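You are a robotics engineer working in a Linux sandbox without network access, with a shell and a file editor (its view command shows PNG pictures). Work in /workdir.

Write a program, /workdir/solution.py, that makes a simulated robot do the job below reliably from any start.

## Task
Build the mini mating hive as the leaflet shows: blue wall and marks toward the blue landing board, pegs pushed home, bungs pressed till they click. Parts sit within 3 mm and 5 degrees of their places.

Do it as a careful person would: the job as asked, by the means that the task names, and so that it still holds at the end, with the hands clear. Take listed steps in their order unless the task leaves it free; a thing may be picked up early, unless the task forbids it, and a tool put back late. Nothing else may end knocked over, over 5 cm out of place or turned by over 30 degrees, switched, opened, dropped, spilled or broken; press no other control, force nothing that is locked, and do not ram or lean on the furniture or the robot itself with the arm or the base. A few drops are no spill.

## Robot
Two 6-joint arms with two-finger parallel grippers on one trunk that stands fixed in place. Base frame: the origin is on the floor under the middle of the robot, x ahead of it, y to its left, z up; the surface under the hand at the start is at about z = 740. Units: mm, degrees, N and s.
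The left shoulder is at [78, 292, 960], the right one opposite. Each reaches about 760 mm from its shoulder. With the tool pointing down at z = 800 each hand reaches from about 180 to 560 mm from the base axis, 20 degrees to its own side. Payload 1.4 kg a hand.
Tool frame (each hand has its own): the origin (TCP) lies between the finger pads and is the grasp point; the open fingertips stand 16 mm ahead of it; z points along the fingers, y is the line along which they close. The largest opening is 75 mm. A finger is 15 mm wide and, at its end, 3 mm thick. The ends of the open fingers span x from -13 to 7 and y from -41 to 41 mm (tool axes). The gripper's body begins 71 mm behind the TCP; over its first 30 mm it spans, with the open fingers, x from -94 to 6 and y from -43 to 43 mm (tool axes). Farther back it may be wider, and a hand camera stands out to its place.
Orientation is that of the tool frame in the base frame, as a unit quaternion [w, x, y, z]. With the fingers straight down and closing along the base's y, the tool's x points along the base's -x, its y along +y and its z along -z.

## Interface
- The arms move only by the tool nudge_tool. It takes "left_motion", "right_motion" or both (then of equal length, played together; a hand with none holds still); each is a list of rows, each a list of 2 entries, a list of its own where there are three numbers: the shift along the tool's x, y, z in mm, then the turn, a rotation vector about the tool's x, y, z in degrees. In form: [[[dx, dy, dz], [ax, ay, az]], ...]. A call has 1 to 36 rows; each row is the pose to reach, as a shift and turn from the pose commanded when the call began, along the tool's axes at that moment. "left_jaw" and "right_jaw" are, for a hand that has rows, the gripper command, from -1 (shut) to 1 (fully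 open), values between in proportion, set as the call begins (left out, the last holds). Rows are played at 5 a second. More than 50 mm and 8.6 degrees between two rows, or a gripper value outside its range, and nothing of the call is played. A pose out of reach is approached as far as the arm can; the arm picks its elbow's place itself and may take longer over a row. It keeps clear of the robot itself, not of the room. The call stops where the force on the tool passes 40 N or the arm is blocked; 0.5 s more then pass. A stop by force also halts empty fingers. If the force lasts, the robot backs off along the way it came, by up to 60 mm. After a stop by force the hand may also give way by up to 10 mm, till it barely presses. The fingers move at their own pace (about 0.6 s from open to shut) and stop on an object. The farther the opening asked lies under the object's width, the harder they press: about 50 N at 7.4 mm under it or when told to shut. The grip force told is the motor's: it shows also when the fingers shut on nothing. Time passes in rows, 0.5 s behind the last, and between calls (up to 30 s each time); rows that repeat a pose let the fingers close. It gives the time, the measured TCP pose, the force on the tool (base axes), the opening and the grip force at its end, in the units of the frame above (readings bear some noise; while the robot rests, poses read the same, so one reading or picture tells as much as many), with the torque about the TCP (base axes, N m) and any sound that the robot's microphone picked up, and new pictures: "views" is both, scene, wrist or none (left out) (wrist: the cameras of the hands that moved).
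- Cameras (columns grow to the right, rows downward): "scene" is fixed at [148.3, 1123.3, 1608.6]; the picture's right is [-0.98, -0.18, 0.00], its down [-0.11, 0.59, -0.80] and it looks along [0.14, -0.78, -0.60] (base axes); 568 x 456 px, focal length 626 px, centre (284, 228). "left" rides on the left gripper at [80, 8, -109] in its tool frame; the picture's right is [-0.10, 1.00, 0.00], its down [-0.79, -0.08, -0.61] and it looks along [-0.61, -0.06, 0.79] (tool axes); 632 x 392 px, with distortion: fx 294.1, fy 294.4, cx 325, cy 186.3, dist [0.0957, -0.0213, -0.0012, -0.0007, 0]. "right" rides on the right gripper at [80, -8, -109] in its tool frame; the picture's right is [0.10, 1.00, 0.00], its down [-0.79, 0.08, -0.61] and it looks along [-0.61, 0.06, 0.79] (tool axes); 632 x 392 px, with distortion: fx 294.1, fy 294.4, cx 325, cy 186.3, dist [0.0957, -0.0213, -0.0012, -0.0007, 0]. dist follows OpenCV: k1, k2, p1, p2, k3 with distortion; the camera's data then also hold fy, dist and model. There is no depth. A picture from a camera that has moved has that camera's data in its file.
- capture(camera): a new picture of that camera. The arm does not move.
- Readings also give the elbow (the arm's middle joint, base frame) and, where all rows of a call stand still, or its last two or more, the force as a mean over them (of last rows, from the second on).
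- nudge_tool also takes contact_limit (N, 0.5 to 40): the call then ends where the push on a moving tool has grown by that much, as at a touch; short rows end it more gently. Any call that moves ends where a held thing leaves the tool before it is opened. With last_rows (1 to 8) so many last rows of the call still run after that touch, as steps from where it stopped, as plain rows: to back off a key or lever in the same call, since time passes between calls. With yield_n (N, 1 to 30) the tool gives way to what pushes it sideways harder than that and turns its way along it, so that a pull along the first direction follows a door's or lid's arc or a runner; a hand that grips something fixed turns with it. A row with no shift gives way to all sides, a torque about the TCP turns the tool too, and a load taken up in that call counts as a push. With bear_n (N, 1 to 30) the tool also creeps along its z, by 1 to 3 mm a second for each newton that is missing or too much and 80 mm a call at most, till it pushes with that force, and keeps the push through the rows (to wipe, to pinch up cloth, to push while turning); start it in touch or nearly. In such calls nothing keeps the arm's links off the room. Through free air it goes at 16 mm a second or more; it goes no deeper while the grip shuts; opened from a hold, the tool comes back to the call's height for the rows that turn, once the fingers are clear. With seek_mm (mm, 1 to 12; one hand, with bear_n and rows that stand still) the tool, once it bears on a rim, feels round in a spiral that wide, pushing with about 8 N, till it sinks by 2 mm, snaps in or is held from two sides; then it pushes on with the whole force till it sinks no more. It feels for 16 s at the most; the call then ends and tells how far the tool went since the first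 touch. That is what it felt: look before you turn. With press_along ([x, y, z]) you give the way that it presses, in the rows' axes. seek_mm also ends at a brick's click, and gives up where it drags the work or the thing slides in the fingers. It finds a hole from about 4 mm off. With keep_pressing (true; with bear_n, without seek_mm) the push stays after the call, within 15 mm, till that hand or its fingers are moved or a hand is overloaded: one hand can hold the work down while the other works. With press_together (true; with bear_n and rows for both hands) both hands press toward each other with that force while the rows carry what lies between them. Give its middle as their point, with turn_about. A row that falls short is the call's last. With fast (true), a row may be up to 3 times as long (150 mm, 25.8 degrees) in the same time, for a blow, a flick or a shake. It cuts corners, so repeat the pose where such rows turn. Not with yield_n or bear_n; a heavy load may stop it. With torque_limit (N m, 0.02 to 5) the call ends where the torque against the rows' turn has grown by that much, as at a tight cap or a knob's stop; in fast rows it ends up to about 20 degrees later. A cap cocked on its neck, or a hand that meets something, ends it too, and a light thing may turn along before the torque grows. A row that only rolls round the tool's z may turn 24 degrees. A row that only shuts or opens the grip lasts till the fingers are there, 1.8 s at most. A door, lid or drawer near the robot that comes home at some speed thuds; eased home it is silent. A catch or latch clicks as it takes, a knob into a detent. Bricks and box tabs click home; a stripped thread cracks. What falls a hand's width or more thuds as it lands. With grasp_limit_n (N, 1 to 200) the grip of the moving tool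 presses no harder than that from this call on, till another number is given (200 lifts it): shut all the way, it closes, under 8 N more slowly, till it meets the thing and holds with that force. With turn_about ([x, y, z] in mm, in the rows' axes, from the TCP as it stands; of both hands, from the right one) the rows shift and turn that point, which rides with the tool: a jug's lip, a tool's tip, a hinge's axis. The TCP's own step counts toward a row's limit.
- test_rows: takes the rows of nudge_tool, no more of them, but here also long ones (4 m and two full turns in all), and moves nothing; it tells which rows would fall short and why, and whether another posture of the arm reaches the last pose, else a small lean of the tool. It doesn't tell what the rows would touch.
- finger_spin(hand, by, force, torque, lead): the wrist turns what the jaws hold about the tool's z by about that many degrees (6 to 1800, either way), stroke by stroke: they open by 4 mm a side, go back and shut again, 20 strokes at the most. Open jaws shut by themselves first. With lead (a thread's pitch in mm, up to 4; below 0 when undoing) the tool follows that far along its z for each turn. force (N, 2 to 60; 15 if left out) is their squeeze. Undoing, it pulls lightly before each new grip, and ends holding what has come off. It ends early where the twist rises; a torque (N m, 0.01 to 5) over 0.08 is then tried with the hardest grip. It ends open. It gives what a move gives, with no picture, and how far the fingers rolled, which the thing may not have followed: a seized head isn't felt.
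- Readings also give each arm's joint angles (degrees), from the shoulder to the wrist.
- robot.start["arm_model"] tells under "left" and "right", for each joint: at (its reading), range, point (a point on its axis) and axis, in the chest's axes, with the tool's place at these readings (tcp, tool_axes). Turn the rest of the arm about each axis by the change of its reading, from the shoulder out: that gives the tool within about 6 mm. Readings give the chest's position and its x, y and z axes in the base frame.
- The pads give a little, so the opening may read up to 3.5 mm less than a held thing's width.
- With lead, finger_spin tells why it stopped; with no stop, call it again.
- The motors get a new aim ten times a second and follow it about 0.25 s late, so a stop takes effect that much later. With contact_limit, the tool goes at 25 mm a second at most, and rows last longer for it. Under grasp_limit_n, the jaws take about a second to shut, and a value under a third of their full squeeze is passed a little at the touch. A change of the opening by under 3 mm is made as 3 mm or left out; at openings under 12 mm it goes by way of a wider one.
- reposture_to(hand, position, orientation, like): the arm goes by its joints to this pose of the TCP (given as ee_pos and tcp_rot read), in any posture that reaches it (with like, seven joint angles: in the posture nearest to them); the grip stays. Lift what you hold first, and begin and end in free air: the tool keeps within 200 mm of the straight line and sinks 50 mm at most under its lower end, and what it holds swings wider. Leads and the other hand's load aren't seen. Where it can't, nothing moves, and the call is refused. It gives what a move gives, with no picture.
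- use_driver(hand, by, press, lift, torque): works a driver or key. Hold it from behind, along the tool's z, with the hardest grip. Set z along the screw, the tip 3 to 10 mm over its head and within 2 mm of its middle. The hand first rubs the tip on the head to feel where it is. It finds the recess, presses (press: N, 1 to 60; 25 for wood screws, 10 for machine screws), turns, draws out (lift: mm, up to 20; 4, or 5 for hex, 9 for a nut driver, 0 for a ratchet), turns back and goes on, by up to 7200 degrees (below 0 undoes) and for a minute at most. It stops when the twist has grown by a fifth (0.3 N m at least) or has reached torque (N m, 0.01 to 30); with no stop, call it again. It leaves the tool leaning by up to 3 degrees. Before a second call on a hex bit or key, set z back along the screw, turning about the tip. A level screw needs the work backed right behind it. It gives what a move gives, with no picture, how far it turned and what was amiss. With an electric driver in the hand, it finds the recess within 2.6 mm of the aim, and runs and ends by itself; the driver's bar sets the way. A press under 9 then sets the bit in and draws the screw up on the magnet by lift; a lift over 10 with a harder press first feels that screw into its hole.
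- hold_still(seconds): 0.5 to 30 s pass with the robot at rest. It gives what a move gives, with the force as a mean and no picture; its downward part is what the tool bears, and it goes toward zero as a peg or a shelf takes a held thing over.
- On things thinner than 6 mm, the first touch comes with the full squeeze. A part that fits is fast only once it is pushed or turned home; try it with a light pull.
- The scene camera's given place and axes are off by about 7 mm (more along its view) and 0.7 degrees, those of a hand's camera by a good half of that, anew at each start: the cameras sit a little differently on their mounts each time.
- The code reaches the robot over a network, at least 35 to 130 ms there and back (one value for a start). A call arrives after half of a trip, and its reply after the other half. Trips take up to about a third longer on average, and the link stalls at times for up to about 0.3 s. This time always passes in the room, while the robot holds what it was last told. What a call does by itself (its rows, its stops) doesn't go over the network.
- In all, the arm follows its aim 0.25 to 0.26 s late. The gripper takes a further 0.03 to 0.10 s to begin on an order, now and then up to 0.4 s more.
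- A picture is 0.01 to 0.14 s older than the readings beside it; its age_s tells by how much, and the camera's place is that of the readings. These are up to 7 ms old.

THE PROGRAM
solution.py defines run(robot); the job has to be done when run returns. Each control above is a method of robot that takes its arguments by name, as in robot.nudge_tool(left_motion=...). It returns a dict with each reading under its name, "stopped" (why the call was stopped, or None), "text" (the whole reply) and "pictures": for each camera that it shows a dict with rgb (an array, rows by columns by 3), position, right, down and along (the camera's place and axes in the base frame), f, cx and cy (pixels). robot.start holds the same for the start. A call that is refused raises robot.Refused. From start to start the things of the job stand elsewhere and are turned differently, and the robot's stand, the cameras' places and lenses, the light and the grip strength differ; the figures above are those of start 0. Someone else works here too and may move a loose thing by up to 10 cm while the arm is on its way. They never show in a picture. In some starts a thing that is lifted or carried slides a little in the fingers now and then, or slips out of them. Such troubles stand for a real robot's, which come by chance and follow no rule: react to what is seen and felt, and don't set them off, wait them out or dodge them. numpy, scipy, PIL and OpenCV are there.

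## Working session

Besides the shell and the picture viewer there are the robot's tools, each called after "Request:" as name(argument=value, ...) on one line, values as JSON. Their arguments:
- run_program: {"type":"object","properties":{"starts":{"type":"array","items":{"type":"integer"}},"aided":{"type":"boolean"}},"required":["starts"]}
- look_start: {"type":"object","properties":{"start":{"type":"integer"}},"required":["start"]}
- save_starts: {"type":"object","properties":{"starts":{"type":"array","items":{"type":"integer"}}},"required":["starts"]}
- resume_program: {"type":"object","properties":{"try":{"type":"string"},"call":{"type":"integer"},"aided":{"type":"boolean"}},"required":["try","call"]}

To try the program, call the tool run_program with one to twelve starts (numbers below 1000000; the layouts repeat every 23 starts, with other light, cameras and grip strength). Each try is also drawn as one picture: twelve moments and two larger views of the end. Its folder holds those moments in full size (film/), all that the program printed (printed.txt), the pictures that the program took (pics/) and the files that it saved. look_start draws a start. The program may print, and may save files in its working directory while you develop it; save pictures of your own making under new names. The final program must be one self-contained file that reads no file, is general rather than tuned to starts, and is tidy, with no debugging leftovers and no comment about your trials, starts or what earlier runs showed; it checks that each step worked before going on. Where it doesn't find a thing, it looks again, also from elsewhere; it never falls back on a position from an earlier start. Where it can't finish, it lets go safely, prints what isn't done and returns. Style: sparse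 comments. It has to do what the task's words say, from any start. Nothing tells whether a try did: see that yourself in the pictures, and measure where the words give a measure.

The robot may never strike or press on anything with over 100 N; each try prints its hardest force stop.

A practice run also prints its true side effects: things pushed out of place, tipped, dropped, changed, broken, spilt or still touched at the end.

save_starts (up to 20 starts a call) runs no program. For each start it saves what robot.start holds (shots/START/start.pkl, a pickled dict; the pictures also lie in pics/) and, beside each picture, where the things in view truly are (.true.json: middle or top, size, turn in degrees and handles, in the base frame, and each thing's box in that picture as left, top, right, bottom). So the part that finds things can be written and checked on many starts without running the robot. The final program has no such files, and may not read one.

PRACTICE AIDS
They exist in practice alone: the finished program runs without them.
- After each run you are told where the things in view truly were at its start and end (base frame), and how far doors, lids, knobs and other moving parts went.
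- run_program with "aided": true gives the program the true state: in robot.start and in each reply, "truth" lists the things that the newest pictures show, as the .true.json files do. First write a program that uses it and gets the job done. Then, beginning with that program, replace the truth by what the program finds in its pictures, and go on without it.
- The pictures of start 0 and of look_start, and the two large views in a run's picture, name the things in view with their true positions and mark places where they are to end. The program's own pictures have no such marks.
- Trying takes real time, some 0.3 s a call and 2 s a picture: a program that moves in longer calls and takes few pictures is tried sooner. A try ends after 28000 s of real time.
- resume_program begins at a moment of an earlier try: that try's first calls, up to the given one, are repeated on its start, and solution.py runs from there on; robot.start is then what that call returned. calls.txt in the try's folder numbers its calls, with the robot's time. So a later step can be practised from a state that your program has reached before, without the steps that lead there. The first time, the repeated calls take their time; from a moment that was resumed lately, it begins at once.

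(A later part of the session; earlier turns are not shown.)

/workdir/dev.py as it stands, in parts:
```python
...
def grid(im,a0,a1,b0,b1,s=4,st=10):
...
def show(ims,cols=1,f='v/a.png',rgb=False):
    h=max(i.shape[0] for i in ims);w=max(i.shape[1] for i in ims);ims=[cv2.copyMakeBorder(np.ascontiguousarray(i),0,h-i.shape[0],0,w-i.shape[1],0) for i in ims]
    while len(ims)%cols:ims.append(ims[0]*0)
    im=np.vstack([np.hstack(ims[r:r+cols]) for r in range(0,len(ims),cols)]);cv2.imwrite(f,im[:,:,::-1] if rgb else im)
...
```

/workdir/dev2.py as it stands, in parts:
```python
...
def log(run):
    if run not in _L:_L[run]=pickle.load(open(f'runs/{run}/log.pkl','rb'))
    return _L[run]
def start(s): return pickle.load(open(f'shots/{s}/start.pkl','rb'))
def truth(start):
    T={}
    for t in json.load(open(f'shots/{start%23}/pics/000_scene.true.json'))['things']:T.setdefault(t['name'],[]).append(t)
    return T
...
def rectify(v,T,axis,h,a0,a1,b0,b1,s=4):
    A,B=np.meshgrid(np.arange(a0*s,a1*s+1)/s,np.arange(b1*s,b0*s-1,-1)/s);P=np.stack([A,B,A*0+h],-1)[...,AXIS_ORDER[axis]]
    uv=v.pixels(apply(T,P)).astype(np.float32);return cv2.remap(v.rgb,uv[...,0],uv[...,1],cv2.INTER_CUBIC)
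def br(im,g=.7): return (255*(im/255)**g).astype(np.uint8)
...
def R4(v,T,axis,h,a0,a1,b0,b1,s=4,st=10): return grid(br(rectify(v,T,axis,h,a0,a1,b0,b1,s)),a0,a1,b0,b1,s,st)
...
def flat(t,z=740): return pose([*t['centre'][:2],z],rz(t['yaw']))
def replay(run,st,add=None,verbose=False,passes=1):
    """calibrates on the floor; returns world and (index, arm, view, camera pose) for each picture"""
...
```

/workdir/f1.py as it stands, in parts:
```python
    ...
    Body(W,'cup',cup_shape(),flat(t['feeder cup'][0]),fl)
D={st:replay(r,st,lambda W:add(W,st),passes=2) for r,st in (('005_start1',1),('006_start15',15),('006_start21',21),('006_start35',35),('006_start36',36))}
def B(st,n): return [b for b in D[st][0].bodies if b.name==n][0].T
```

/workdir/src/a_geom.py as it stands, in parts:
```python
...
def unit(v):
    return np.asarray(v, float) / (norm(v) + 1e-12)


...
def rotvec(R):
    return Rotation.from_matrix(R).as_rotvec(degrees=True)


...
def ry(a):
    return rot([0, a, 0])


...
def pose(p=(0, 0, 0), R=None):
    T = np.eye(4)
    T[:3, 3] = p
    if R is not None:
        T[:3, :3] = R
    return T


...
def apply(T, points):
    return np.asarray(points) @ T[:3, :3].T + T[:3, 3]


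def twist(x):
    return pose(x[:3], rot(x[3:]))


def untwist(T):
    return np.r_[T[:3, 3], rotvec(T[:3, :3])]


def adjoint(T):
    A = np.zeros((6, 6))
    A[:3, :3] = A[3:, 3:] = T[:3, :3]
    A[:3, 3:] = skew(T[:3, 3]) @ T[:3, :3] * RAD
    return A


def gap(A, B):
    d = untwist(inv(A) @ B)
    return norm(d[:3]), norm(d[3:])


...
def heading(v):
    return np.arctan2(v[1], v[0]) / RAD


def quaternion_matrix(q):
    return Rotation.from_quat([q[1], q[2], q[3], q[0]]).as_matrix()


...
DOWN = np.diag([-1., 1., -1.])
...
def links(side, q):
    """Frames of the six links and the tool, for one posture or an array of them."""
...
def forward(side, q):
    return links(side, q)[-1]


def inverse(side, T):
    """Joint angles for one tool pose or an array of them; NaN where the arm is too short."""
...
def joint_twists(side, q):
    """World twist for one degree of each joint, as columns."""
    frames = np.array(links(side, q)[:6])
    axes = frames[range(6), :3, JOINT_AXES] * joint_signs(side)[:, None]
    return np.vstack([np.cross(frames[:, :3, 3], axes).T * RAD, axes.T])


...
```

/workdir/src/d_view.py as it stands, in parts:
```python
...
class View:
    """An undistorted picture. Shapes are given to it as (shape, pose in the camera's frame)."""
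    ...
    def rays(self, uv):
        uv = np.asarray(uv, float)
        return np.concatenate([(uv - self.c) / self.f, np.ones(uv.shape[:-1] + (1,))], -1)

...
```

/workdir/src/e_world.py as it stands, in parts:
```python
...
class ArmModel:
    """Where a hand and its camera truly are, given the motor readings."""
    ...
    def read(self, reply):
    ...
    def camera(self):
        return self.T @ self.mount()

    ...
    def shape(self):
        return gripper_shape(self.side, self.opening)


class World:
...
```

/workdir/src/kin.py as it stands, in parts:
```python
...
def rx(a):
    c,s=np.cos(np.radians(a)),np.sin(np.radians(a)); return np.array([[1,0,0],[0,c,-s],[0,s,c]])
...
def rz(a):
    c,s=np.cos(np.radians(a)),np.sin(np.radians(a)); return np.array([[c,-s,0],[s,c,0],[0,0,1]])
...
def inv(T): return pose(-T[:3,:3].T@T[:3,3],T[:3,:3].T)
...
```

View /workdir/v/a.png

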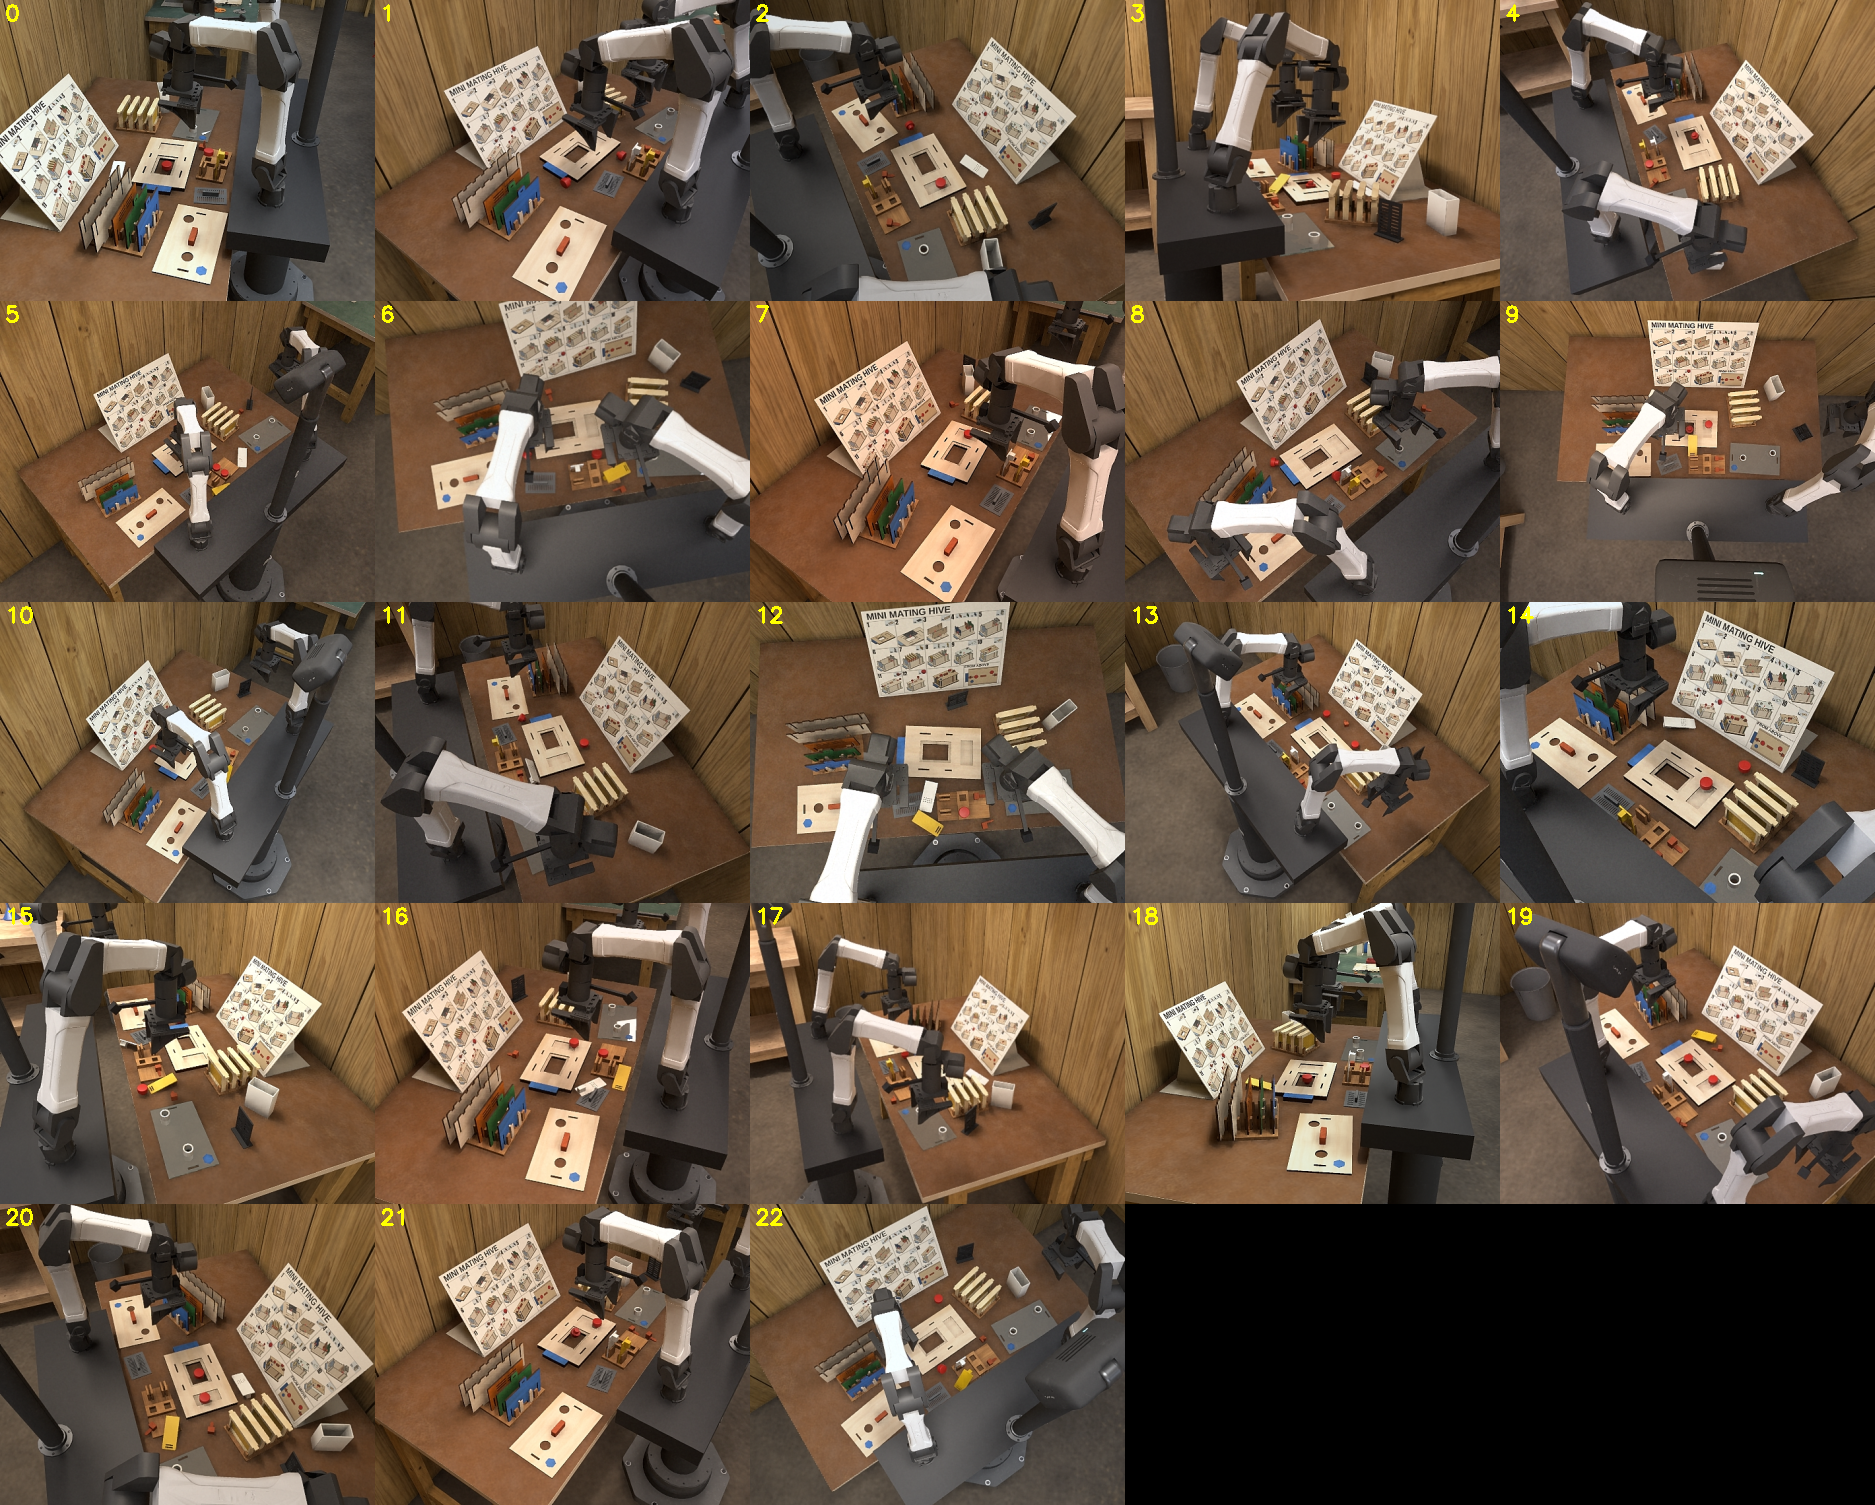

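```bash
cd /workdir; python3 - <<'E'
exec(open('dev2.py').read())
from scipy.optimize import least_squares
def ray(s,u,v):
    V=View(start(s)['pictures']['scene']);x=((u%375)+.5)/.66-.5;y=((v%301)+.5)/.66-.5
    return V.camera[:3,3],unit(V.camera[:3,:3]@V.rays([x,y]))
def tri(L):
    A=np.zeros((3,3));b=np.zeros(3)
    for s,u,v in L:
        o,d=ray(s,u,v);M=np.eye(3)-np.outer(d,d);A+=M;b+=M@o
    p=np.linalg.solve(A,b);return p,[round(float(norm(np.cross(p-ray(*l)[0],ray(*l)[1]))),1) for l in L]
print('front left top',tri([(0,228,234),(1,612,233),(10,184,848),(16,624,1126),(18,1362,1125),(21,616,1411),(5,155,552)]))
print('rear left top',tri([(0,329,241),(16,731,1144),(18,1473,1135),(21,693,1462),(10,227,876)]))
print('front right top',tri([(3,1284,227),(17,883,1149),(13,1345,847),(9,1812,479)]))
print('front left bottom',tri([(0,229,252),(18,1362,1146),(16,625,1147)]))
# leaflet corners: bottom ones on the table
for s,bl,br_,tl,tr in [(12,(877,696),(1002,684),None,None),(1,(487,172),(568,121),(444,81),(540,46)),(7,(857,468),(942,414),(813,399),(906,342)),(9,(1654,386),(1746,388),(1647,321),(1756,321)),(8,(1275,447),(1348,392),(1237,380),(1320,320)),(2,(953,121),(1021,185),(992,37),(1077,121)),(14,(1670,704),(1789,774),(1705,611),(1835,676))]:
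    P=[]
    for c in (bl,br_):
        o,d=ray(s,*c);P.append(o+d*(742-o[2])/d[2])
    u=unit(P[1]-P[0]);m=(P[0]+P[1])/2;n=np.cross(UP,u);out=[]
    if tl:
      for c,p in ((tl,P[0]),(tr,P[1])):
        def f(x): 
            o,d=ray(s,*c);return np.cross(p+n*x[0]+UP*x[1]-o,d)
        out.append(least_squares(f,[100,200]).x)
    F=flat(truth(s)['hive floor'][0])@pose([12.5,0,0])
    print(s,m,'w',norm(P[1]-P[0]).round(),'yaw',heading(u).round(1),out,'floor',F[:2,3],truth(s)['hive floor'][0]['yaw'])
E
```

```text
front left top (array([168.32, 430.94, 840.95]), [7.4, 3.4, 1.4, 20.5, 12.8, 7.4, 12.9])
rear left top (array([-55.66, 457.93, 881.28]), [1.6, 33.4, 25.7, 23.6, 32.6])
front right top (array([ 149.65, -452.67,  855.38]), [9.9, 1.0, 24.6, 17.1])
front left bottom (array([163.49, 419.37, 763.09]), [8.5, 5.7, 8.3])
12 [735.8   78.62 742.  ] w 432.0 yaw -87.2 [] floor [506.69  61.57] -96.0
1 [620.98 189.66 742.  ] w 404.0 yaw -98.4 [array([138.27, 289.5 ]), array([146.96, 272.3 ])] floor [443.69 126.57] -96.0
7 [695.38  58.09 742.  ] w 401.0 yaw -103.8 [array([188.48, 183.14]), array([192.52, 231.11])] floor [510.31  19.57] -84.0
9 [589.93   2.77 742.  ] w 435.0 yaw -89.9 [array([158.87, 247.48]), array([215.27, 181.1 ])] floor [394.78  35.5 ] -91.0
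8 [657.68 -41.76 742.  ] w 397.0 yaw -86.6 [array([174.79, 225.5 ]), array([170.42, 262.72])] floor [509.91  64.55] -95.0
2 [671.81 109.24 742.  ] w 360.0 yaw -78.5 [array([149.68, 311.63]), array([193.52, 190.57])] floor [445.  117.5] -90.0
14 [606.72 103.82 742.  ] w 436.0 yaw -89.6 [array([167.47, 250.26]), array([111.81, 274.07])] floor [392.22 115.5 ] -89.0
```

```bash
cd /workdir; python3 - <<'E'
exec(open('dev2.py').read())
W,V=replay('005_start1',1,passes=2)
ims=[]
for i in (7,8,9,10):
    print(i,V[i].C[:3,3])
    ims.append(grid(br(rectify(V[i],inv(V[i].C),'z',850,100,220,0,140,3),.5),100,220,0,140,3,10))
show(ims,4)
Lf=pose([621,190,740],rz(-98.4))@pose([0,0,0],rx(-33))
show([R4(V[i],inv(V[i].C)@Lf,'y',0,-260,260,-40,330,1.4,20) for i in (2,5,6,17)],2,'v/b.png')
import cv2
a=cv2.imread('v/a.png');b=cv2.imread('v/b.png');show([a,b],1,rgb=False) if 0 else cv2.imwrite('v/a.png',np.vstack([cv2.copyMakeBorder(a,0,0,0,b.shape[1]-a.shape[1],0),b]))
E
```

```text
7 [ 204.37  108.53 1021.96]
8 [227.74 222.22 998.76]
9 [302.53 203.06 999.82]
10 [294.04 296.04 936.63]
```

View /workdir/v/a.png

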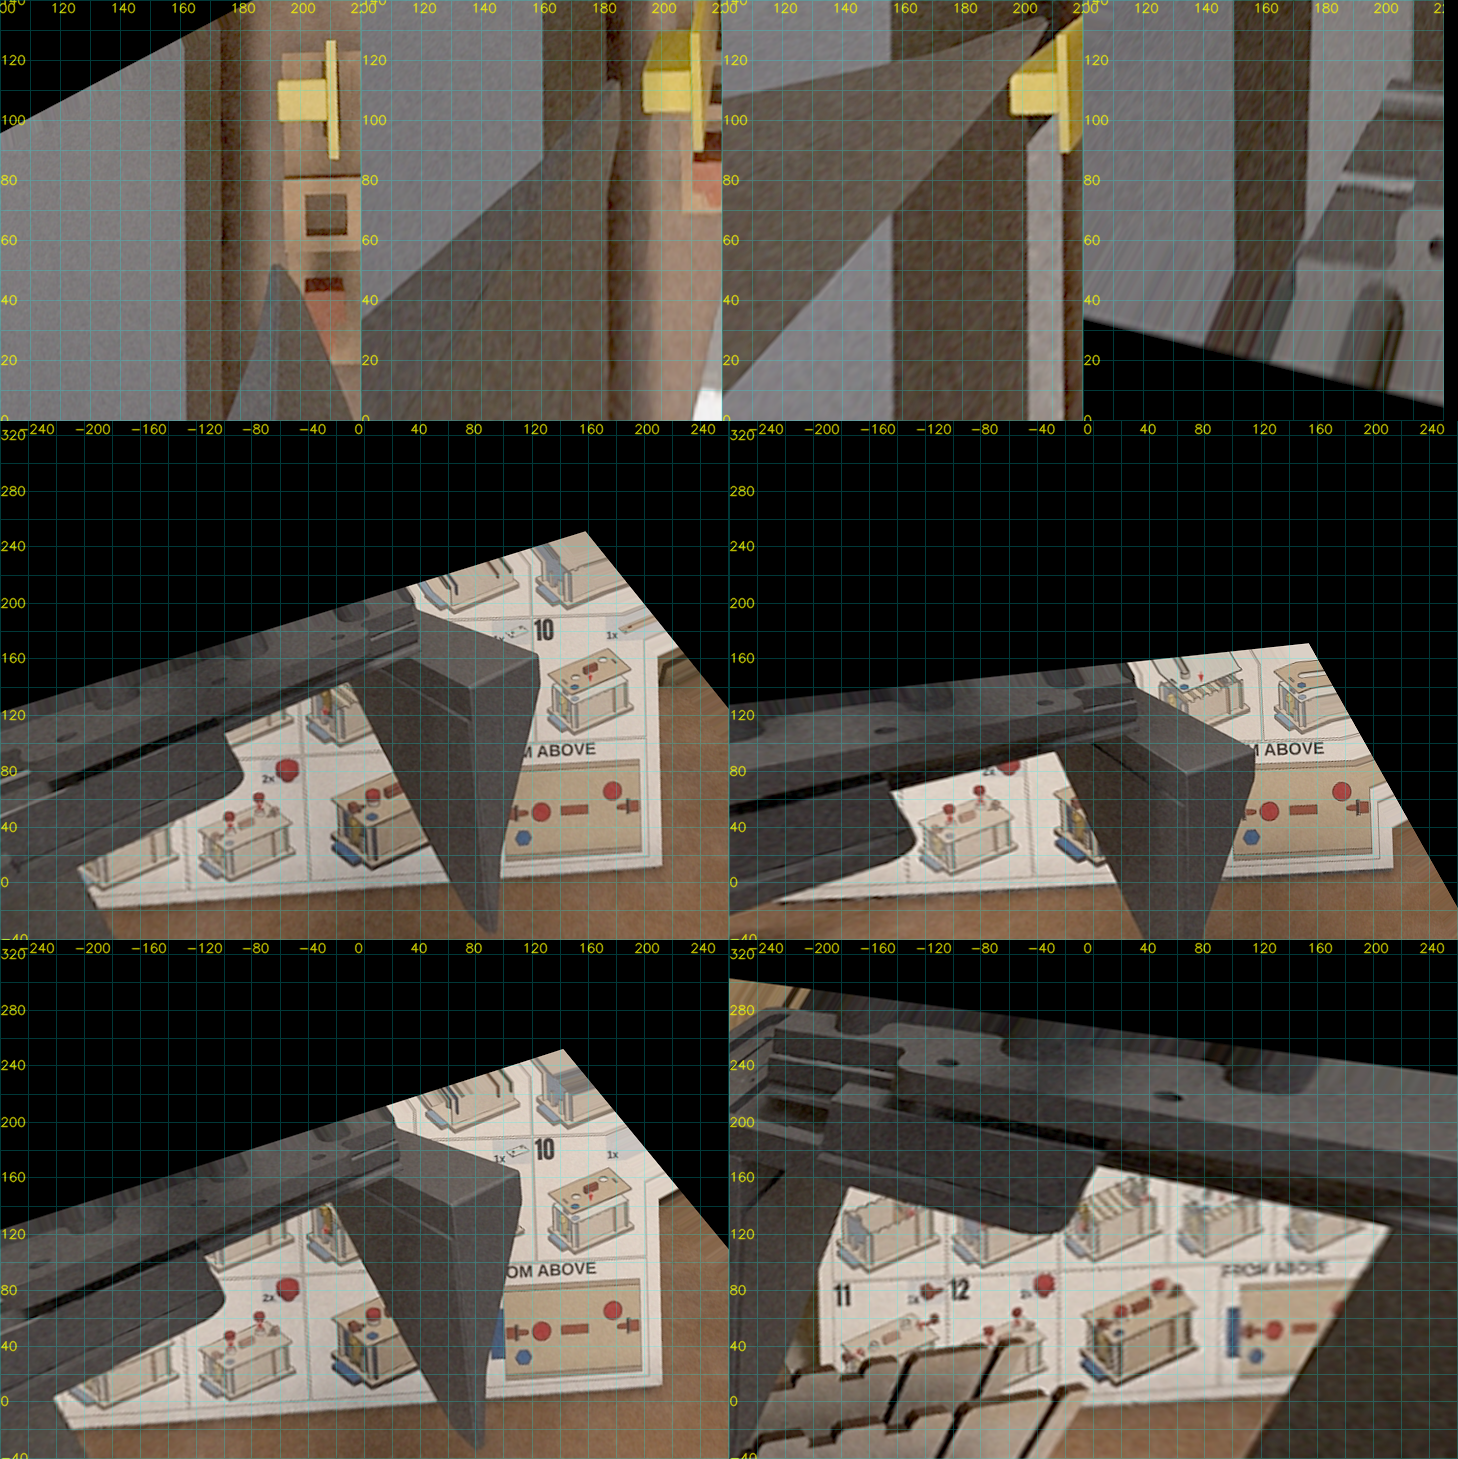

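```bash
cd /workdir
cat > f2.py <<'E'
exec(open('dev2.py').read())
def data(run):
    D=[];last={}
    for o in log(run):
        h=o['hand'];sd=1 if h=='left' else -1;q=np.delete(o[h+'_joint angles'],2);T=pose(o[h+'_ee_pos'],quaternion_matrix(o[h+'_tcp_rot']));c=inverse(sd,o['cmd'])
        J=adjoint(pose(-T[:3,3]))@joint_twists(sd,q);tau=(J[:3].T@np.array(o[h+'_wrist_force'])/1000+J[3:].T@np.array(o[h+'_ft_torque'])*RAD)/RAD
        if h in last:D.append((sd,q,c-q,q-last[h],tau))
        last[h]=q
    return D
def grav(sd,q):
    L=links(sd,q);J=joint_twists(sd,q);t=np.zeros(6)
    for k,(m,p) in enumerate([(0,(0,0,0)),(1.2,(0,0,132)),(.9,(120,0,50)),(.45,(0,0,-50)),(.4,(0,0,-10)),(.85,(0,0,-70))]):
        P=apply(L[k],p);t[:k+1]+=(adjoint(pose(-P))@J)[2,:k+1]/RAD/1000*m*9.81
    return t
E
python3 - <<'E'
exec(open('f2.py').read())
for run in ['005_start1','006_start15','006_start21','006_start35','006_start36','007_start36']:
  D=data(run)
  for sd in (1,-1):
    d=[x for x in D if x[0]==sd]
    if len(d)<10:continue
    e=np.array([x[2] for x in d]);tau=np.array([x[4] for x in d]);dq=np.array([x[3] for x in d]);G=np.array([grav(sd,x[1]) for x in d]);out=[]
    for j in range(6):
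        A=np.c_[e[:,j],np.ones(len(e))];k=np.linalg.lstsq(A,tau[:,j],rcond=None)[0];out.append(f'{k[0]:.3f}({np.std(A@k-tau[:,j])/abs(k[0]):.2f})')
    print(run,sd,len(d),'Nm/deg',*out);out=[]
    for j in range(6):
        m=abs(dq[:,j])>.5;s=np.sign(dq[m,j]);g=abs(G[m,j]);A=np.c_[s,s*g,np.ones(m.sum()),G[m,j]] if j in(1,2,3,4) else np.c_[s,np.ones(m.sum())]
        k=np.linalg.lstsq(A,e[m,j],rcond=None)[0];out.append(f'{k} {np.std(A@k-e[m,j]):.2f}')
    print('    ',*out)
E
```

```text
005_start1 1 17 Nm/deg -0.610(0.62) 0.430(0.69) -1.690(0.30) 1.086(0.81) 0.012(12.22) -0.087(1.89)
     [ 0.34 -0.06] 0.22 [-0.02  0.14  0.1   0.02] 0.30 [ 0.04  0.17 -0.93 -0.14] 0.21 [ 0.71 -0.14  0.04  0.23] 0.12 [ 0.68 -0.26  0.02  1.6 ] 0.11 [0.8  0.02] 0.14
006_start15 1 63 Nm/deg -0.484(0.45) 0.305(1.40) -1.237(0.30) 0.635(0.90) -0.070(1.35) -0.069(1.33)
     [0.2  0.03] 0.18 [0.33 0.11 0.49 0.09] 0.28 [-0.42  0.28  1.01  0.23] 0.43 [ 1.    0.32 -0.13 -0.51] 0.24 [ 0.66  0.86 -0.05  0.38] 0.11 [0.9  0.06] 0.13
006_start15 -1 74 Nm/deg -0.139(2.71) 0.362(1.26) -1.370(0.46) 0.935(1.02) -0.079(1.46) -0.102(1.37)
     [ 0.27 -0.06] 0.17 [0.26 0.12 1.01 0.11] 0.55 [ 3.34 -0.42 -2.98 -0.45] 0.58 [0.76 0.22 0.17 0.06] 0.37 [ 0.48  1.97  0.04 -0.33] 0.30 [ 0.94 -0.03] 0.23
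006_start21 1 63 Nm/deg -0.441(0.58) 0.435(0.77) -1.404(0.26) 0.986(0.56) -0.043(3.23) -0.060(1.31)
     [0.22 0.08] 0.23 [0.15 0.14 0.06 0.03] 0.13 [-1.22  0.42  0.02  0.05] 0.17 [ 0.64  0.17 -0.04 -0.15] 0.08 [ 0.86 -0.29  0.    1.2 ] 0.11 [0.97 0.  ] 0.20
 ** On entry to DLASCL parameter number  4 had an illegal value
 ** On entry to DLASCL parameter number  4 had an illegal value
 ** On entry to DLASCL parameter number  4 had an illegal value
 ** On entry to DLASCL parameter number  4 had an illegal value
 ** On entry to DLASCL parameter number  5 had an illegal value
 ** On entry to DLASCL parameter number  4 had an illegal valueTraceback (most recent call last):
  File "<stdin>", line 9, in <module>
    x, resids, rank, s = _umath_linalg.lstsq(a, b, rcond,
                         ~~~~~~~~~~~~~~~~~~~^^^^^^^^^^^^^
                                             signature=signature)
                                             ^^^^^^^^^^^^^^^^^^^^
    raise LinAlgError("SVD did not converge in Linear Least Squares")
numpy.linalg.LinAlgError: SVD did not converge in Linear Least Squares
```

```bash
cd /workdir; cat src/t2.py; python3 - <<'E'
exec(open('dev2.py').read())
for run in ['006_start21']:
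  L=log(run)
  q0=inverse(1,L[14]['cmd'])
  for i in range(14,66):
    o=L[i];h=o['hand'];sd=1 if h=='left' else -1;q=np.delete(o[h+'_joint angles'],2);c=inverse(sd,o['cmd'])
    print(i,round(o['t'],1),c-q0,q-q0,np.array(o[h+'_wrist_force']))
E
```

```text
def run(robot):
    L=Arm(robot,'left');R=Arm(robot,'right')
    t=time.time();tr={}
    for th in robot.start['truth']: tr.setdefault(th['name'],[]).append(np.array(th['centre']))
    F=tr['hive floor'][0];rng=np.random.default_rng(int(F[0]+F[1]))
    def park(A): A.go(pose([280,450*A.side,980],ori()))
    def lk(A,*a,**k):
        o=A.look(*a,**k)
        if o: print(len(LOG)-1,A.n,a[1:],np.round(a[0]),np.round(A.T[:3,3]))
    for A,B in ((L,R),(R,L)):
        park(B);A.go(pose([300,150*A.side,980],ori()))
        n=0
        for k in range(3000):
            T=pose([F[0]+rng.uniform(-200,60),F[1]+rng.uniform(-150,150),rng.uniform(920,1000)],ori(rng.uniform(-120,120),rng.uniform(-35,35),rng.uniform(-20,20)))
            q=ik(A.side,T)
            if margin(q)<3: continue
            C=inv(T@mount(A.side))@[*F,1];u=C[:2]/C[2]*294
            if abs(u[0])>120 or not -110<u[1]<-30: continue
            q0=ik(A.side,A.T)
            if min(min((fk(A.side,q0+(q-q0)*a)@[x,y,z,1])[2] for x,y,z in [(0,41,16),(0,-41,16),(-94,43,-71),(-94,-43,-71)]) for a in np.linspace(0,1,10))<885: continue
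            A.go(T,views='wrist');n+=1
            if n==12:break
        A.go(pose([F[0]-60,F[1]+80*A.side,930],ori(0,15)))
        for ax in range(3):
            for st in [1]*6+[-1]*10:
                d=np.zeros(3);d[ax]=st;A.rows([pose(d)@A.T])
        A.go(pose([300,150*A.side,980],ori()))
    for nm in ('mini frame','feeder cup','feeder ladder','inner cover'):
        c=tr[nm][0]
        for az,el in ((0,50),(-60,50),(60,50),(0,75)): lk(R,c,270,az,el,zmin=860,pix=12)
    print(time.time()-t)
    save()
14 45.6 [0. 0. 0. 0. 0. 0.] [ 0.42  1.32 -0.97  0.66  0.96 -0.76] [ 4.9 -1.5  0.8]
15 46.4 [-0.03  0.21 -0.26  0.05 -0.01 -0.03] [ 0.42  1.32 -0.87  0.66  0.96 -0.66] [ 3.6 -0.4  0.4]
16 47.1 [-0.05  0.42 -0.52  0.1  -0.01 -0.05] [ 0.42  1.32 -0.87  0.56  0.96 -0.66] [ 1.7 -1.3 -0.7]
17 47.9 [-0.08  0.63 -0.79  0.15 -0.02 -0.08] [ 0.42  1.32 -0.87  0.56  0.86 -0.66] [ 1.3 -0.6  0.2]
18 48.6 [-0.11  0.84 -1.05  0.2  -0.03 -0.1 ] [ 0.42  1.32 -0.87  0.56  0.86 -0.66] [ 0.5 -1.1  0.2]
19 49.4 [-0.13  1.06 -1.31  0.25 -0.03 -0.13] [ 0.42  1.32 -0.87  0.56  0.86 -0.66] [-1.8 -0.1  0.1]
20 50.1 [-0.16  1.27 -1.58  0.31 -0.04 -0.16] [ 0.32  1.32 -0.87  0.56  0.86 -0.66] [-2.4  0.5 -0.3]
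21 50.9 [-0.13  1.06 -1.31  0.25 -0.03 -0.13] [ 0.32  1.32 -0.87  0.56  0.86 -0.66] [-0.4  0.8 -1.5]
22 51.6 [-0.11  0.84 -1.05  0.2  -0.03 -0.1 ] [ 0.32  1.32 -0.97  0.56  0.86 -0.66] [ 0.3 -0.2  0.1]
23 52.4 [-0.08  0.63 -0.79  0.15 -0.02 -0.08] [ 0.32  1.32 -0.97  0.56  0.86 -0.66] [ 2.4 -0.4 -1.2]
24 53.1 [-0.05  0.42 -0.52  0.1  -0.01 -0.05] [ 0.32  1.32 -0.97  0.56  0.86 -0.66] [ 2.6 -0.8 -0.1]
25 53.9 [-0.03  0.21 -0.26  0.05 -0.01 -0.03] [ 0.32  1.32 -0.97  0.56  0.86 -0.66] [ 3.4 -0.3  0.7]
26 54.6 [0. 0. 0. 0. 0. 0.] [ 0.32  1.22 -0.97  0.56  0.86 -0.66] [ 4.1 -0.7  0.3]
27 55.4 [ 0.03 -0.21  0.26 -0.05  0.01  0.03] [ 0.32  1.22 -0.77  0.66  0.86 -0.66] [ 5.  -0.9  1.2]
28 56.1 [ 0.05 -0.42  0.52 -0.1   0.01  0.05] [ 0.32  0.92 -0.27  0.66  0.86 -0.56] [ 4.7 -1.5  1.6]
29 56.9 [ 0.08 -0.63  0.78 -0.14  0.02  0.08] [ 0.42  0.82 -0.07  0.56  0.86 -0.56] [ 5.5 -1.3  2.3]
30 57.6 [ 0.11 -0.84  1.04 -0.19  0.03  0.11] [ 0.32  0.62  0.03  0.56  0.86 -0.56] [ 5.8 -1.1  1. ]
31 58.4 [-0.05 -0.88  1.08 -0.2  -0.01 -0.05] [ 0.32  0.52  0.13  0.56  0.86 -0.56] [ 5.4 -1.9  1.6]
32 59.1 [-0.22 -0.92  1.13 -0.22 -0.06 -0.21] [ 0.32  0.52  0.13  0.56  0.86 -0.56] [ 5.1 -0.8  2.1]
33 59.9 [-0.39 -0.95  1.17 -0.23 -0.1  -0.37] [ 0.22  0.52  0.13  0.56  0.86 -0.66] [ 5.  -2.5  1.6]
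34 60.6 [-0.55 -0.99  1.21 -0.25 -0.14 -0.53] [ 0.22  0.52  0.23  0.56  0.86 -0.66] [ 4.2 -1.8  0.4]
35 61.3 [-0.72 -1.02  1.26 -0.26 -0.18 -0.69] [-0.08  0.52  0.23  0.46  0.76 -0.66] [ 4.8 -1.2  1.7]
36 62.1 [-0.88 -1.06  1.3  -0.28 -0.23 -0.85] [-0.38  0.52  0.33  0.36  0.66 -0.66] [ 5.  -1.3  1.1]
37 62.8 [-0.72 -1.02  1.26 -0.26 -0.18 -0.69] [-0.38  0.42  0.33  0.46  0.66 -0.66] [ 5.4 -0.7  0.2]
38 63.6 [-0.55 -0.99  1.21 -0.25 -0.14 -0.53] [-0.28  0.42  0.33  0.46  0.66 -0.66] [ 5.8 -0.2  1.7]
39 64.3 [-0.39 -0.95  1.17 -0.23 -0.1  -0.37] [-0.18  0.42  0.33  0.36  0.66 -0.66] [ 3.7 -0.6  0.5]
40 65.1 [-0.22 -0.92  1.13 -0.22 -0.06 -0.21] [-0.18  0.42  0.33  0.36  0.66 -0.56] [ 4.  -2.   0.9]
41 65.8 [-0.05 -0.88  1.08 -0.2  -0.01 -0.05] [-0.08  0.42  0.43  0.36  0.76 -0.56] [ 3.2  0.8 -0.4]
42 66.6 [ 0.11 -0.84  1.04 -0.19  0.03  0.11] [ 0.02  0.42  0.43  0.36  0.76 -0.56] [ 3.4  0.4 -0.1]
43 67.3 [ 0.28 -0.8   0.99 -0.17  0.07  0.27] [ 0.02  0.42  0.43  0.46  0.76 -0.56] [ 3.8 -0.8  0.5]
44 68.1 [ 0.44 -0.77  0.94 -0.16  0.11  0.43] [ 0.02  0.42  0.43  0.36  0.76 -0.36] [ 3.9 -0.9  0.3]
45 68.9 [ 0.6  -0.73  0.89 -0.14  0.15  0.59] [ 0.12  0.42  0.43  0.36  0.76 -0.26] [2.5 0.  1.2]
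46 69.6 [ 0.77 -0.69  0.84 -0.12  0.2   0.74] [ 0.32  0.42  0.43  0.36  0.76 -0.16] [2.6 0.2 0.9]
47 70.4 [ 0.77 -0.73  0.66  0.1   0.2   0.74] [ 0.32  0.42  0.43  0.36  0.76 -0.16] [ 3.3  0.4 -0.5]
48 71.1 [ 0.77 -0.76  0.47  0.32  0.2   0.74] [ 0.32  0.42  0.43  0.46  0.76 -0.06] [ 1.9  1.2 -1. ]
49 71.9 [ 0.77 -0.8   0.29  0.54  0.2   0.74] [ 0.32  0.42  0.43  0.46  0.76 -0.06] [ 3.6  0.  -1.2]
50 72.6 [ 0.77 -0.83  0.1   0.77  0.2   0.74] [ 0.32  0.42  0.43  0.46  0.76 -0.06] [ 1.8  0.6 -0.5]
51 73.3 [ 0.77 -0.87 -0.09  0.99  0.2   0.74] [ 0.32  0.42  0.43  0.46  0.76 -0.06] [ 0.9  1.8 -1.4]
52 74.1 [ 0.77 -0.9  -0.27  1.21  0.2   0.74] [ 0.32  0.32  0.33  0.56  0.76 -0.06] [ 1.9  0.7 -2.5]
53 74.8 [ 0.77 -0.87 -0.09  0.99  0.2   0.74] [ 0.32  0.32  0.33  0.66  0.76 -0.06] [ 1.6  0.5 -2.3]
54 75.6 [ 0.77 -0.83  0.1   0.77  0.2   0.74] [ 0.32  0.32  0.33  0.56  0.76 -0.06] [ 1.2  0.1 -2.3]
55 76.3 [ 0.77 -0.8   0.29  0.54  0.2   0.74] [ 0.42  0.32  0.33  0.56  0.76 -0.06] [ 3.   1.1 -0.2]
56 77.1 [ 0.77 -0.76  0.47  0.32  0.2   0.74] [0.42 0.32 0.33 0.56 0.76 0.04] [ 2.   1.  -0.5]
57 77.8 [ 0.77 -0.73  0.66  0.1   0.2   0.74] [0.42 0.32 0.33 0.56 0.76 0.04] [3.1 0.5 0.3]
58 78.6 [ 0.77 -0.69  0.84 -0.12  0.2   0.74] [0.42 0.32 0.43 0.56 0.76 0.04] [2.8 0.  0.5]
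59 79.3 [ 0.77 -0.65  1.03 -0.35  0.2   0.74] [0.42 0.32 0.43 0.46 0.76 0.04] [ 4.4  0.3 -0.3]
60 80.1 [ 0.77 -0.61  1.21 -0.57  0.2   0.74] [0.42 0.32 0.43 0.46 0.76 0.04] [ 2.8 -0.2  1.2]
61 80.8 [ 0.77 -0.57  1.39 -0.79  0.2   0.74] [0.42 0.32 0.43 0.16 0.76 0.04] [3.7 0.5 1.2]
62 81.6 [ 0.77 -0.53  1.57 -1.01  0.2   0.74] [ 0.42  0.32  0.63 -0.14  0.76  0.04] [ 4.  -0.1  1. ]
63 83.3 [18.36 -2.2  -8.   25.   -2.44 18.68] [18.32 -1.18 -6.87 24.46 -1.64 18.04] [-0.1  0.2 -2. ]
64 86.1 [-39.08  -6.05  -3.53  24.39  -2.44 -38.76] [-39.18  -4.78  -4.17  24.56  -1.74 -37.96] [3.8 2.5 1.9]
65 88.8 [18.36 -2.2  -8.   25.   -2.44 18.68] [18.32 -3.08 -7.47 24.76 -2.94 17.94] [-2.9 -2.8 -2.5]
```

```bash
cd /workdir; ls runs/006_start21; ls runs/006_start21/pics | head -8; head -5 runs/006_start21/calls.txt | cut -c1-250; du -sh runs/*; df -h . | tail -1; python3 - <<'E'
exec(open('dev2.py').read())
o=log('006_start21')[2];print(o['text']);print({k:(v if k!='rgb' else v.shape) for k,v in o['pictures']['left'].items()})
im=cv2.imread('runs/006_start21/pics/003_left.png');print(None if im is None else abs(im[:,:,::-1].astype(int)-o['pictures']['left']['rgb']).max())
E
cat runs/006_start21/pics/003_left.json
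```

```text
calls.txt
film
film.png
log.pkl
pics
printed.txt
solution.py
000_left.json
000_left.png
000_right.json
000_right.png
000_scene.json
000_scene.png
003_left.json
003_left.png
1 1.4 s nudge_tool
2 2.9 s nudge_tool
3 7.0 s nudge_tool
4 10.8 s nudge_tool
5 13.8 s nudge_tool
1.2M	runs/002_start1
8.1M	runs/004_start0
26M	runs/005_start1
45M	runs/006_start15
46M	runs/006_start21
41M	runs/006_start35
41M	runs/006_start36
34M	runs/007_start36
/dev/vda        252G  1.8G   80G   3% /
t: 7.0
left_ee_pos: [398.4, 138.2, 993.5]
left_tcp_rot: [-0.082, 0.838, 0.484, 0.238]
left_wrist_force: [-3.4, 3.4, -2.0]
left_mean force: [-3.06, 4.19, -2.03]
left_ft_torque: [0.01, 0.07, 0.05]
left_gripper_width: 74.9
left_gripper_force: 0.0
left_joint angles: [43.9, 22.4, 0.0, 84.2, 75.1, 119.1, -75.6]
left_elbow: [146.9, 215.9, 1203.8]
right_ee_pos: [279.2, -449.7, 974.7]
right_tcp_rot: [-0.004, 0.003, 1.0, -0.001]
right_wrist_force: [-1.4, 0.9, -2.6]
right_mean force: [-1.41, 0.9, -2.0]
right_ft_torque: [-0.02, -0.09, -0.06]
right_gripper_width: 74.9
right_gripper_force: 0.1
right_joint angles: [-29.5, 7.0, 0.0, 98.4, 75.0, 90.3, -29.1]
right_elbow: [106.0, -326.0, 1222.2]
left joints allow a turn about the tool's z of: [40.0, -200.0]
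chest position: [0.0, -0.1, 960.1]
chest axes: [[1.0, 0.0, 0.0], [0.0, 1.0, 0.0], [0.0, 0.0, 1.0]]
{'position': array([ 403.9,  155.5, 1127.2]), 'right': array([ 0.8 , -0.59,  0.05]), 'down': array([-0.59, -0.79,  0.15]), 'along': array([-0.05, -0.15, -0.99]), 'f': 294.1, 'cx': 325.0, 'cy': 186.3, 'fy': 294.4, 'dist': array([ 0.1 , -0.02, -0.  , -0.  ,  0.  ]), 'model': 'radial', 'age_s': 0.129, 'rgb': (392, 632, 3)}
0
{"position": [403.9, 155.5, 1127.2], "right": [0.8049, -0.5917, 0.0462], "down": [-0.5911, -0.7924, 0.1507], "along": [-0.0526, -0.1487, -0.9875], "f": 294.1, "cx": 325.0, "cy": 186.3, "fy": 294.4, "dist": [0.0957, -0.0213, -0.0012, -0.0007, 0], "model": "radial", "age_s": 0.129}
```

```bash
cd /workdir; cat > src/z_log.py <<'E'

import pickle, time


class Logged:
    def __init__(self, robot):
        self.robot, self.n, self.file, self.start = robot, 0, open("log.pk", "wb"), robot.start
        self.note("start", {}, robot.start)

    def note(self, name, kw, o):
        o = dict(o)
        o["pictures"] = {k: {a: b for a, b in p.items() if a != "rgb"} for k, p in o.get("pictures", {}).items()}
        o.update(n=self.n, call=name, kw=kw)
        pickle.dump(o, self.file)
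        self.file.flush()

    def __getattr__(self, name):
        f = getattr(self.robot, name)
        if name == "Refused":
            return f

        def call(*a, **kw):
            o = f(*a, **kw)
            self.n += 1
            self.note(name, kw, o)
            return o
        return call
E
cat > src/t4.py <<'E'
np.set_printoptions(precision=2,suppress=True,linewidth=200)
def ori(yaw=0,pitch=0,lean=0): return rz(yaw)@ry(-pitch)@rx(lean)@DOWN
def run(robot):
    robot=Logged(robot);W=World();A=ArmModel(W,'left');o=robot.start;A.read(o);S=dict(c=A.q.copy(),o=o);sd=1
    def play(cs,**kw):
        C=forward(sd,S['c']);rows=[untwist(inv(C)@forward(sd,c)) for c in cs]
        o=robot.nudge_tool(left_motion=[[r[:3].tolist(),r[3:].tolist()] for r in rows],**kw);S['c']=np.array(cs[-1]);A.read(o);S['o']=o;return o
    def go(T,**kw):
        q=inverse(sd,T);c=S['c'];n=int(max(*(np.array(gap(forward(sd,c),T))/[30,6]),1))+1
        return play([c+(q-c)*k/n for k in range(1,n+1)],**kw)
    def band(q):
        r=np.hypot(*(forward(sd,q)[:2,3]-[60,300]));return np.array([.3,.15+.0027*r,1.05,.8,.75,.9])
    def err(T):
        e=A.q;F=forward(sd,e);return np.r_[F[:3,3]-T[:3,3],rotvec(F[:3,:3]@T[:3,:3].T)]
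    rng=np.random.default_rng(1);R={}
    H=pose([420,130,960],ori(90));go(pose([350,150,1000],ori(40)));go(H)
    for trial in range(5):
      for name in ('iter','d1','d2','d3','ramp'):
        T=pose(rng.uniform(-4,4,3))@H@twist(np.r_[0,0,0,rng.uniform(-.7,.7,3)]);g=inverse(sd,T);b=band(g);es=[]
        if name in('iter','ramp'):
            for it in range(5):
                d=g-A.q;c=S['c'];s=np.sign(d);off=c-A.q
                new=np.where(abs(d)<.04,A.q,np.where(off*s>.6*b,c+d,g+s*b*.85))
                if name=='iter':play([new,new])
                else:
                    first=np.where(off*s>.6*b,c,A.q+s*b*.7);play([first+(new-first)*k/4 for k in range(5)])
                es.append(err(T))
        else:
            bias=np.zeros(6)
            for it in range(2):
                n,rep={'d1':(16,1),'d2':(10,2),'d3':(30,1)}[name]
                am=[b*(1.9-1.2*k/n if rep==1 else 1.5-.8*k/n)*(-1)**k*[1,1,-1,1,1,1] for k in range(n)]
                play([g+bias+a for a in am for _ in range(rep)]+[g+bias]*2);es.append(err(T));bias+=g-A.q
        R.setdefault(name,[]).append(es)
    for k,v in R.items():
        v=np.array(v);print(k,'pos',np.sqrt((v[:,:,:3]**2).sum(2).mean(0)),'rot',np.sqrt((v[:,:,3:]**2).sum(2).mean(0)),'last xyz',np.sqrt((v[:,-1,:3]**2).mean(0)))
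    T=pose([380,170,980],ori(60));o=robot.reposture_to(hand='left',position=T[:3,3].tolist(),orientation=Rotation.from_matrix(T[:3,:3]).as_quat()[[3,0,1,2]].tolist());t=o['t']-S['o']['t'];A.read(o)
    print('repost',round(t,1),A.q-inverse(sd,T));S['c']=inverse(sd,T)
    def centre():
        c=S['c'].copy();a=np.array([1,1,-1,1,1,1])*2.5;play([c+a*.5,c+a,c+a]);q1=A.q;play([c,c-a,c-a]);q2=A.q;play([c]);return (q1+q2)/2-c
    print('centre',centre())
    T=pose([380,170,900],ori(60));go(T)
    o=play([inverse(sd,pose([0,0,-20*k])@T) for k in range(1,9)],contact_limit=6);print(o['stopped'],o['text'].split('left_ee')[0][-300:],o['left_ee_pos'],o['left_wrist_force'])
    S['c']=A.q.copy();F=forward(sd,A.q);go(pose([0,0,100])@F);print('centre after stop',centre())
    go(pose([0,0,6])@F);o=play([S['c']]*5,bear_n=8);print(o['stopped'],o['text'].split('left_ee')[0][-300:],o['left_ee_pos'],o['left_wrist_force'],[l for l in o['text'].split('\n') if not l.startswith(('left_','right_','chest'))])
    S['c']=A.q.copy();F=forward(sd,A.q);go(pose([0,0,100])@F);print('centre after bear',centre())
E
cat src/a_geom.py src/b_shape.py src/d_view.py src/e_world.py src/z_log.py src/t4.py > solution.py
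```

```text
(no output)
```

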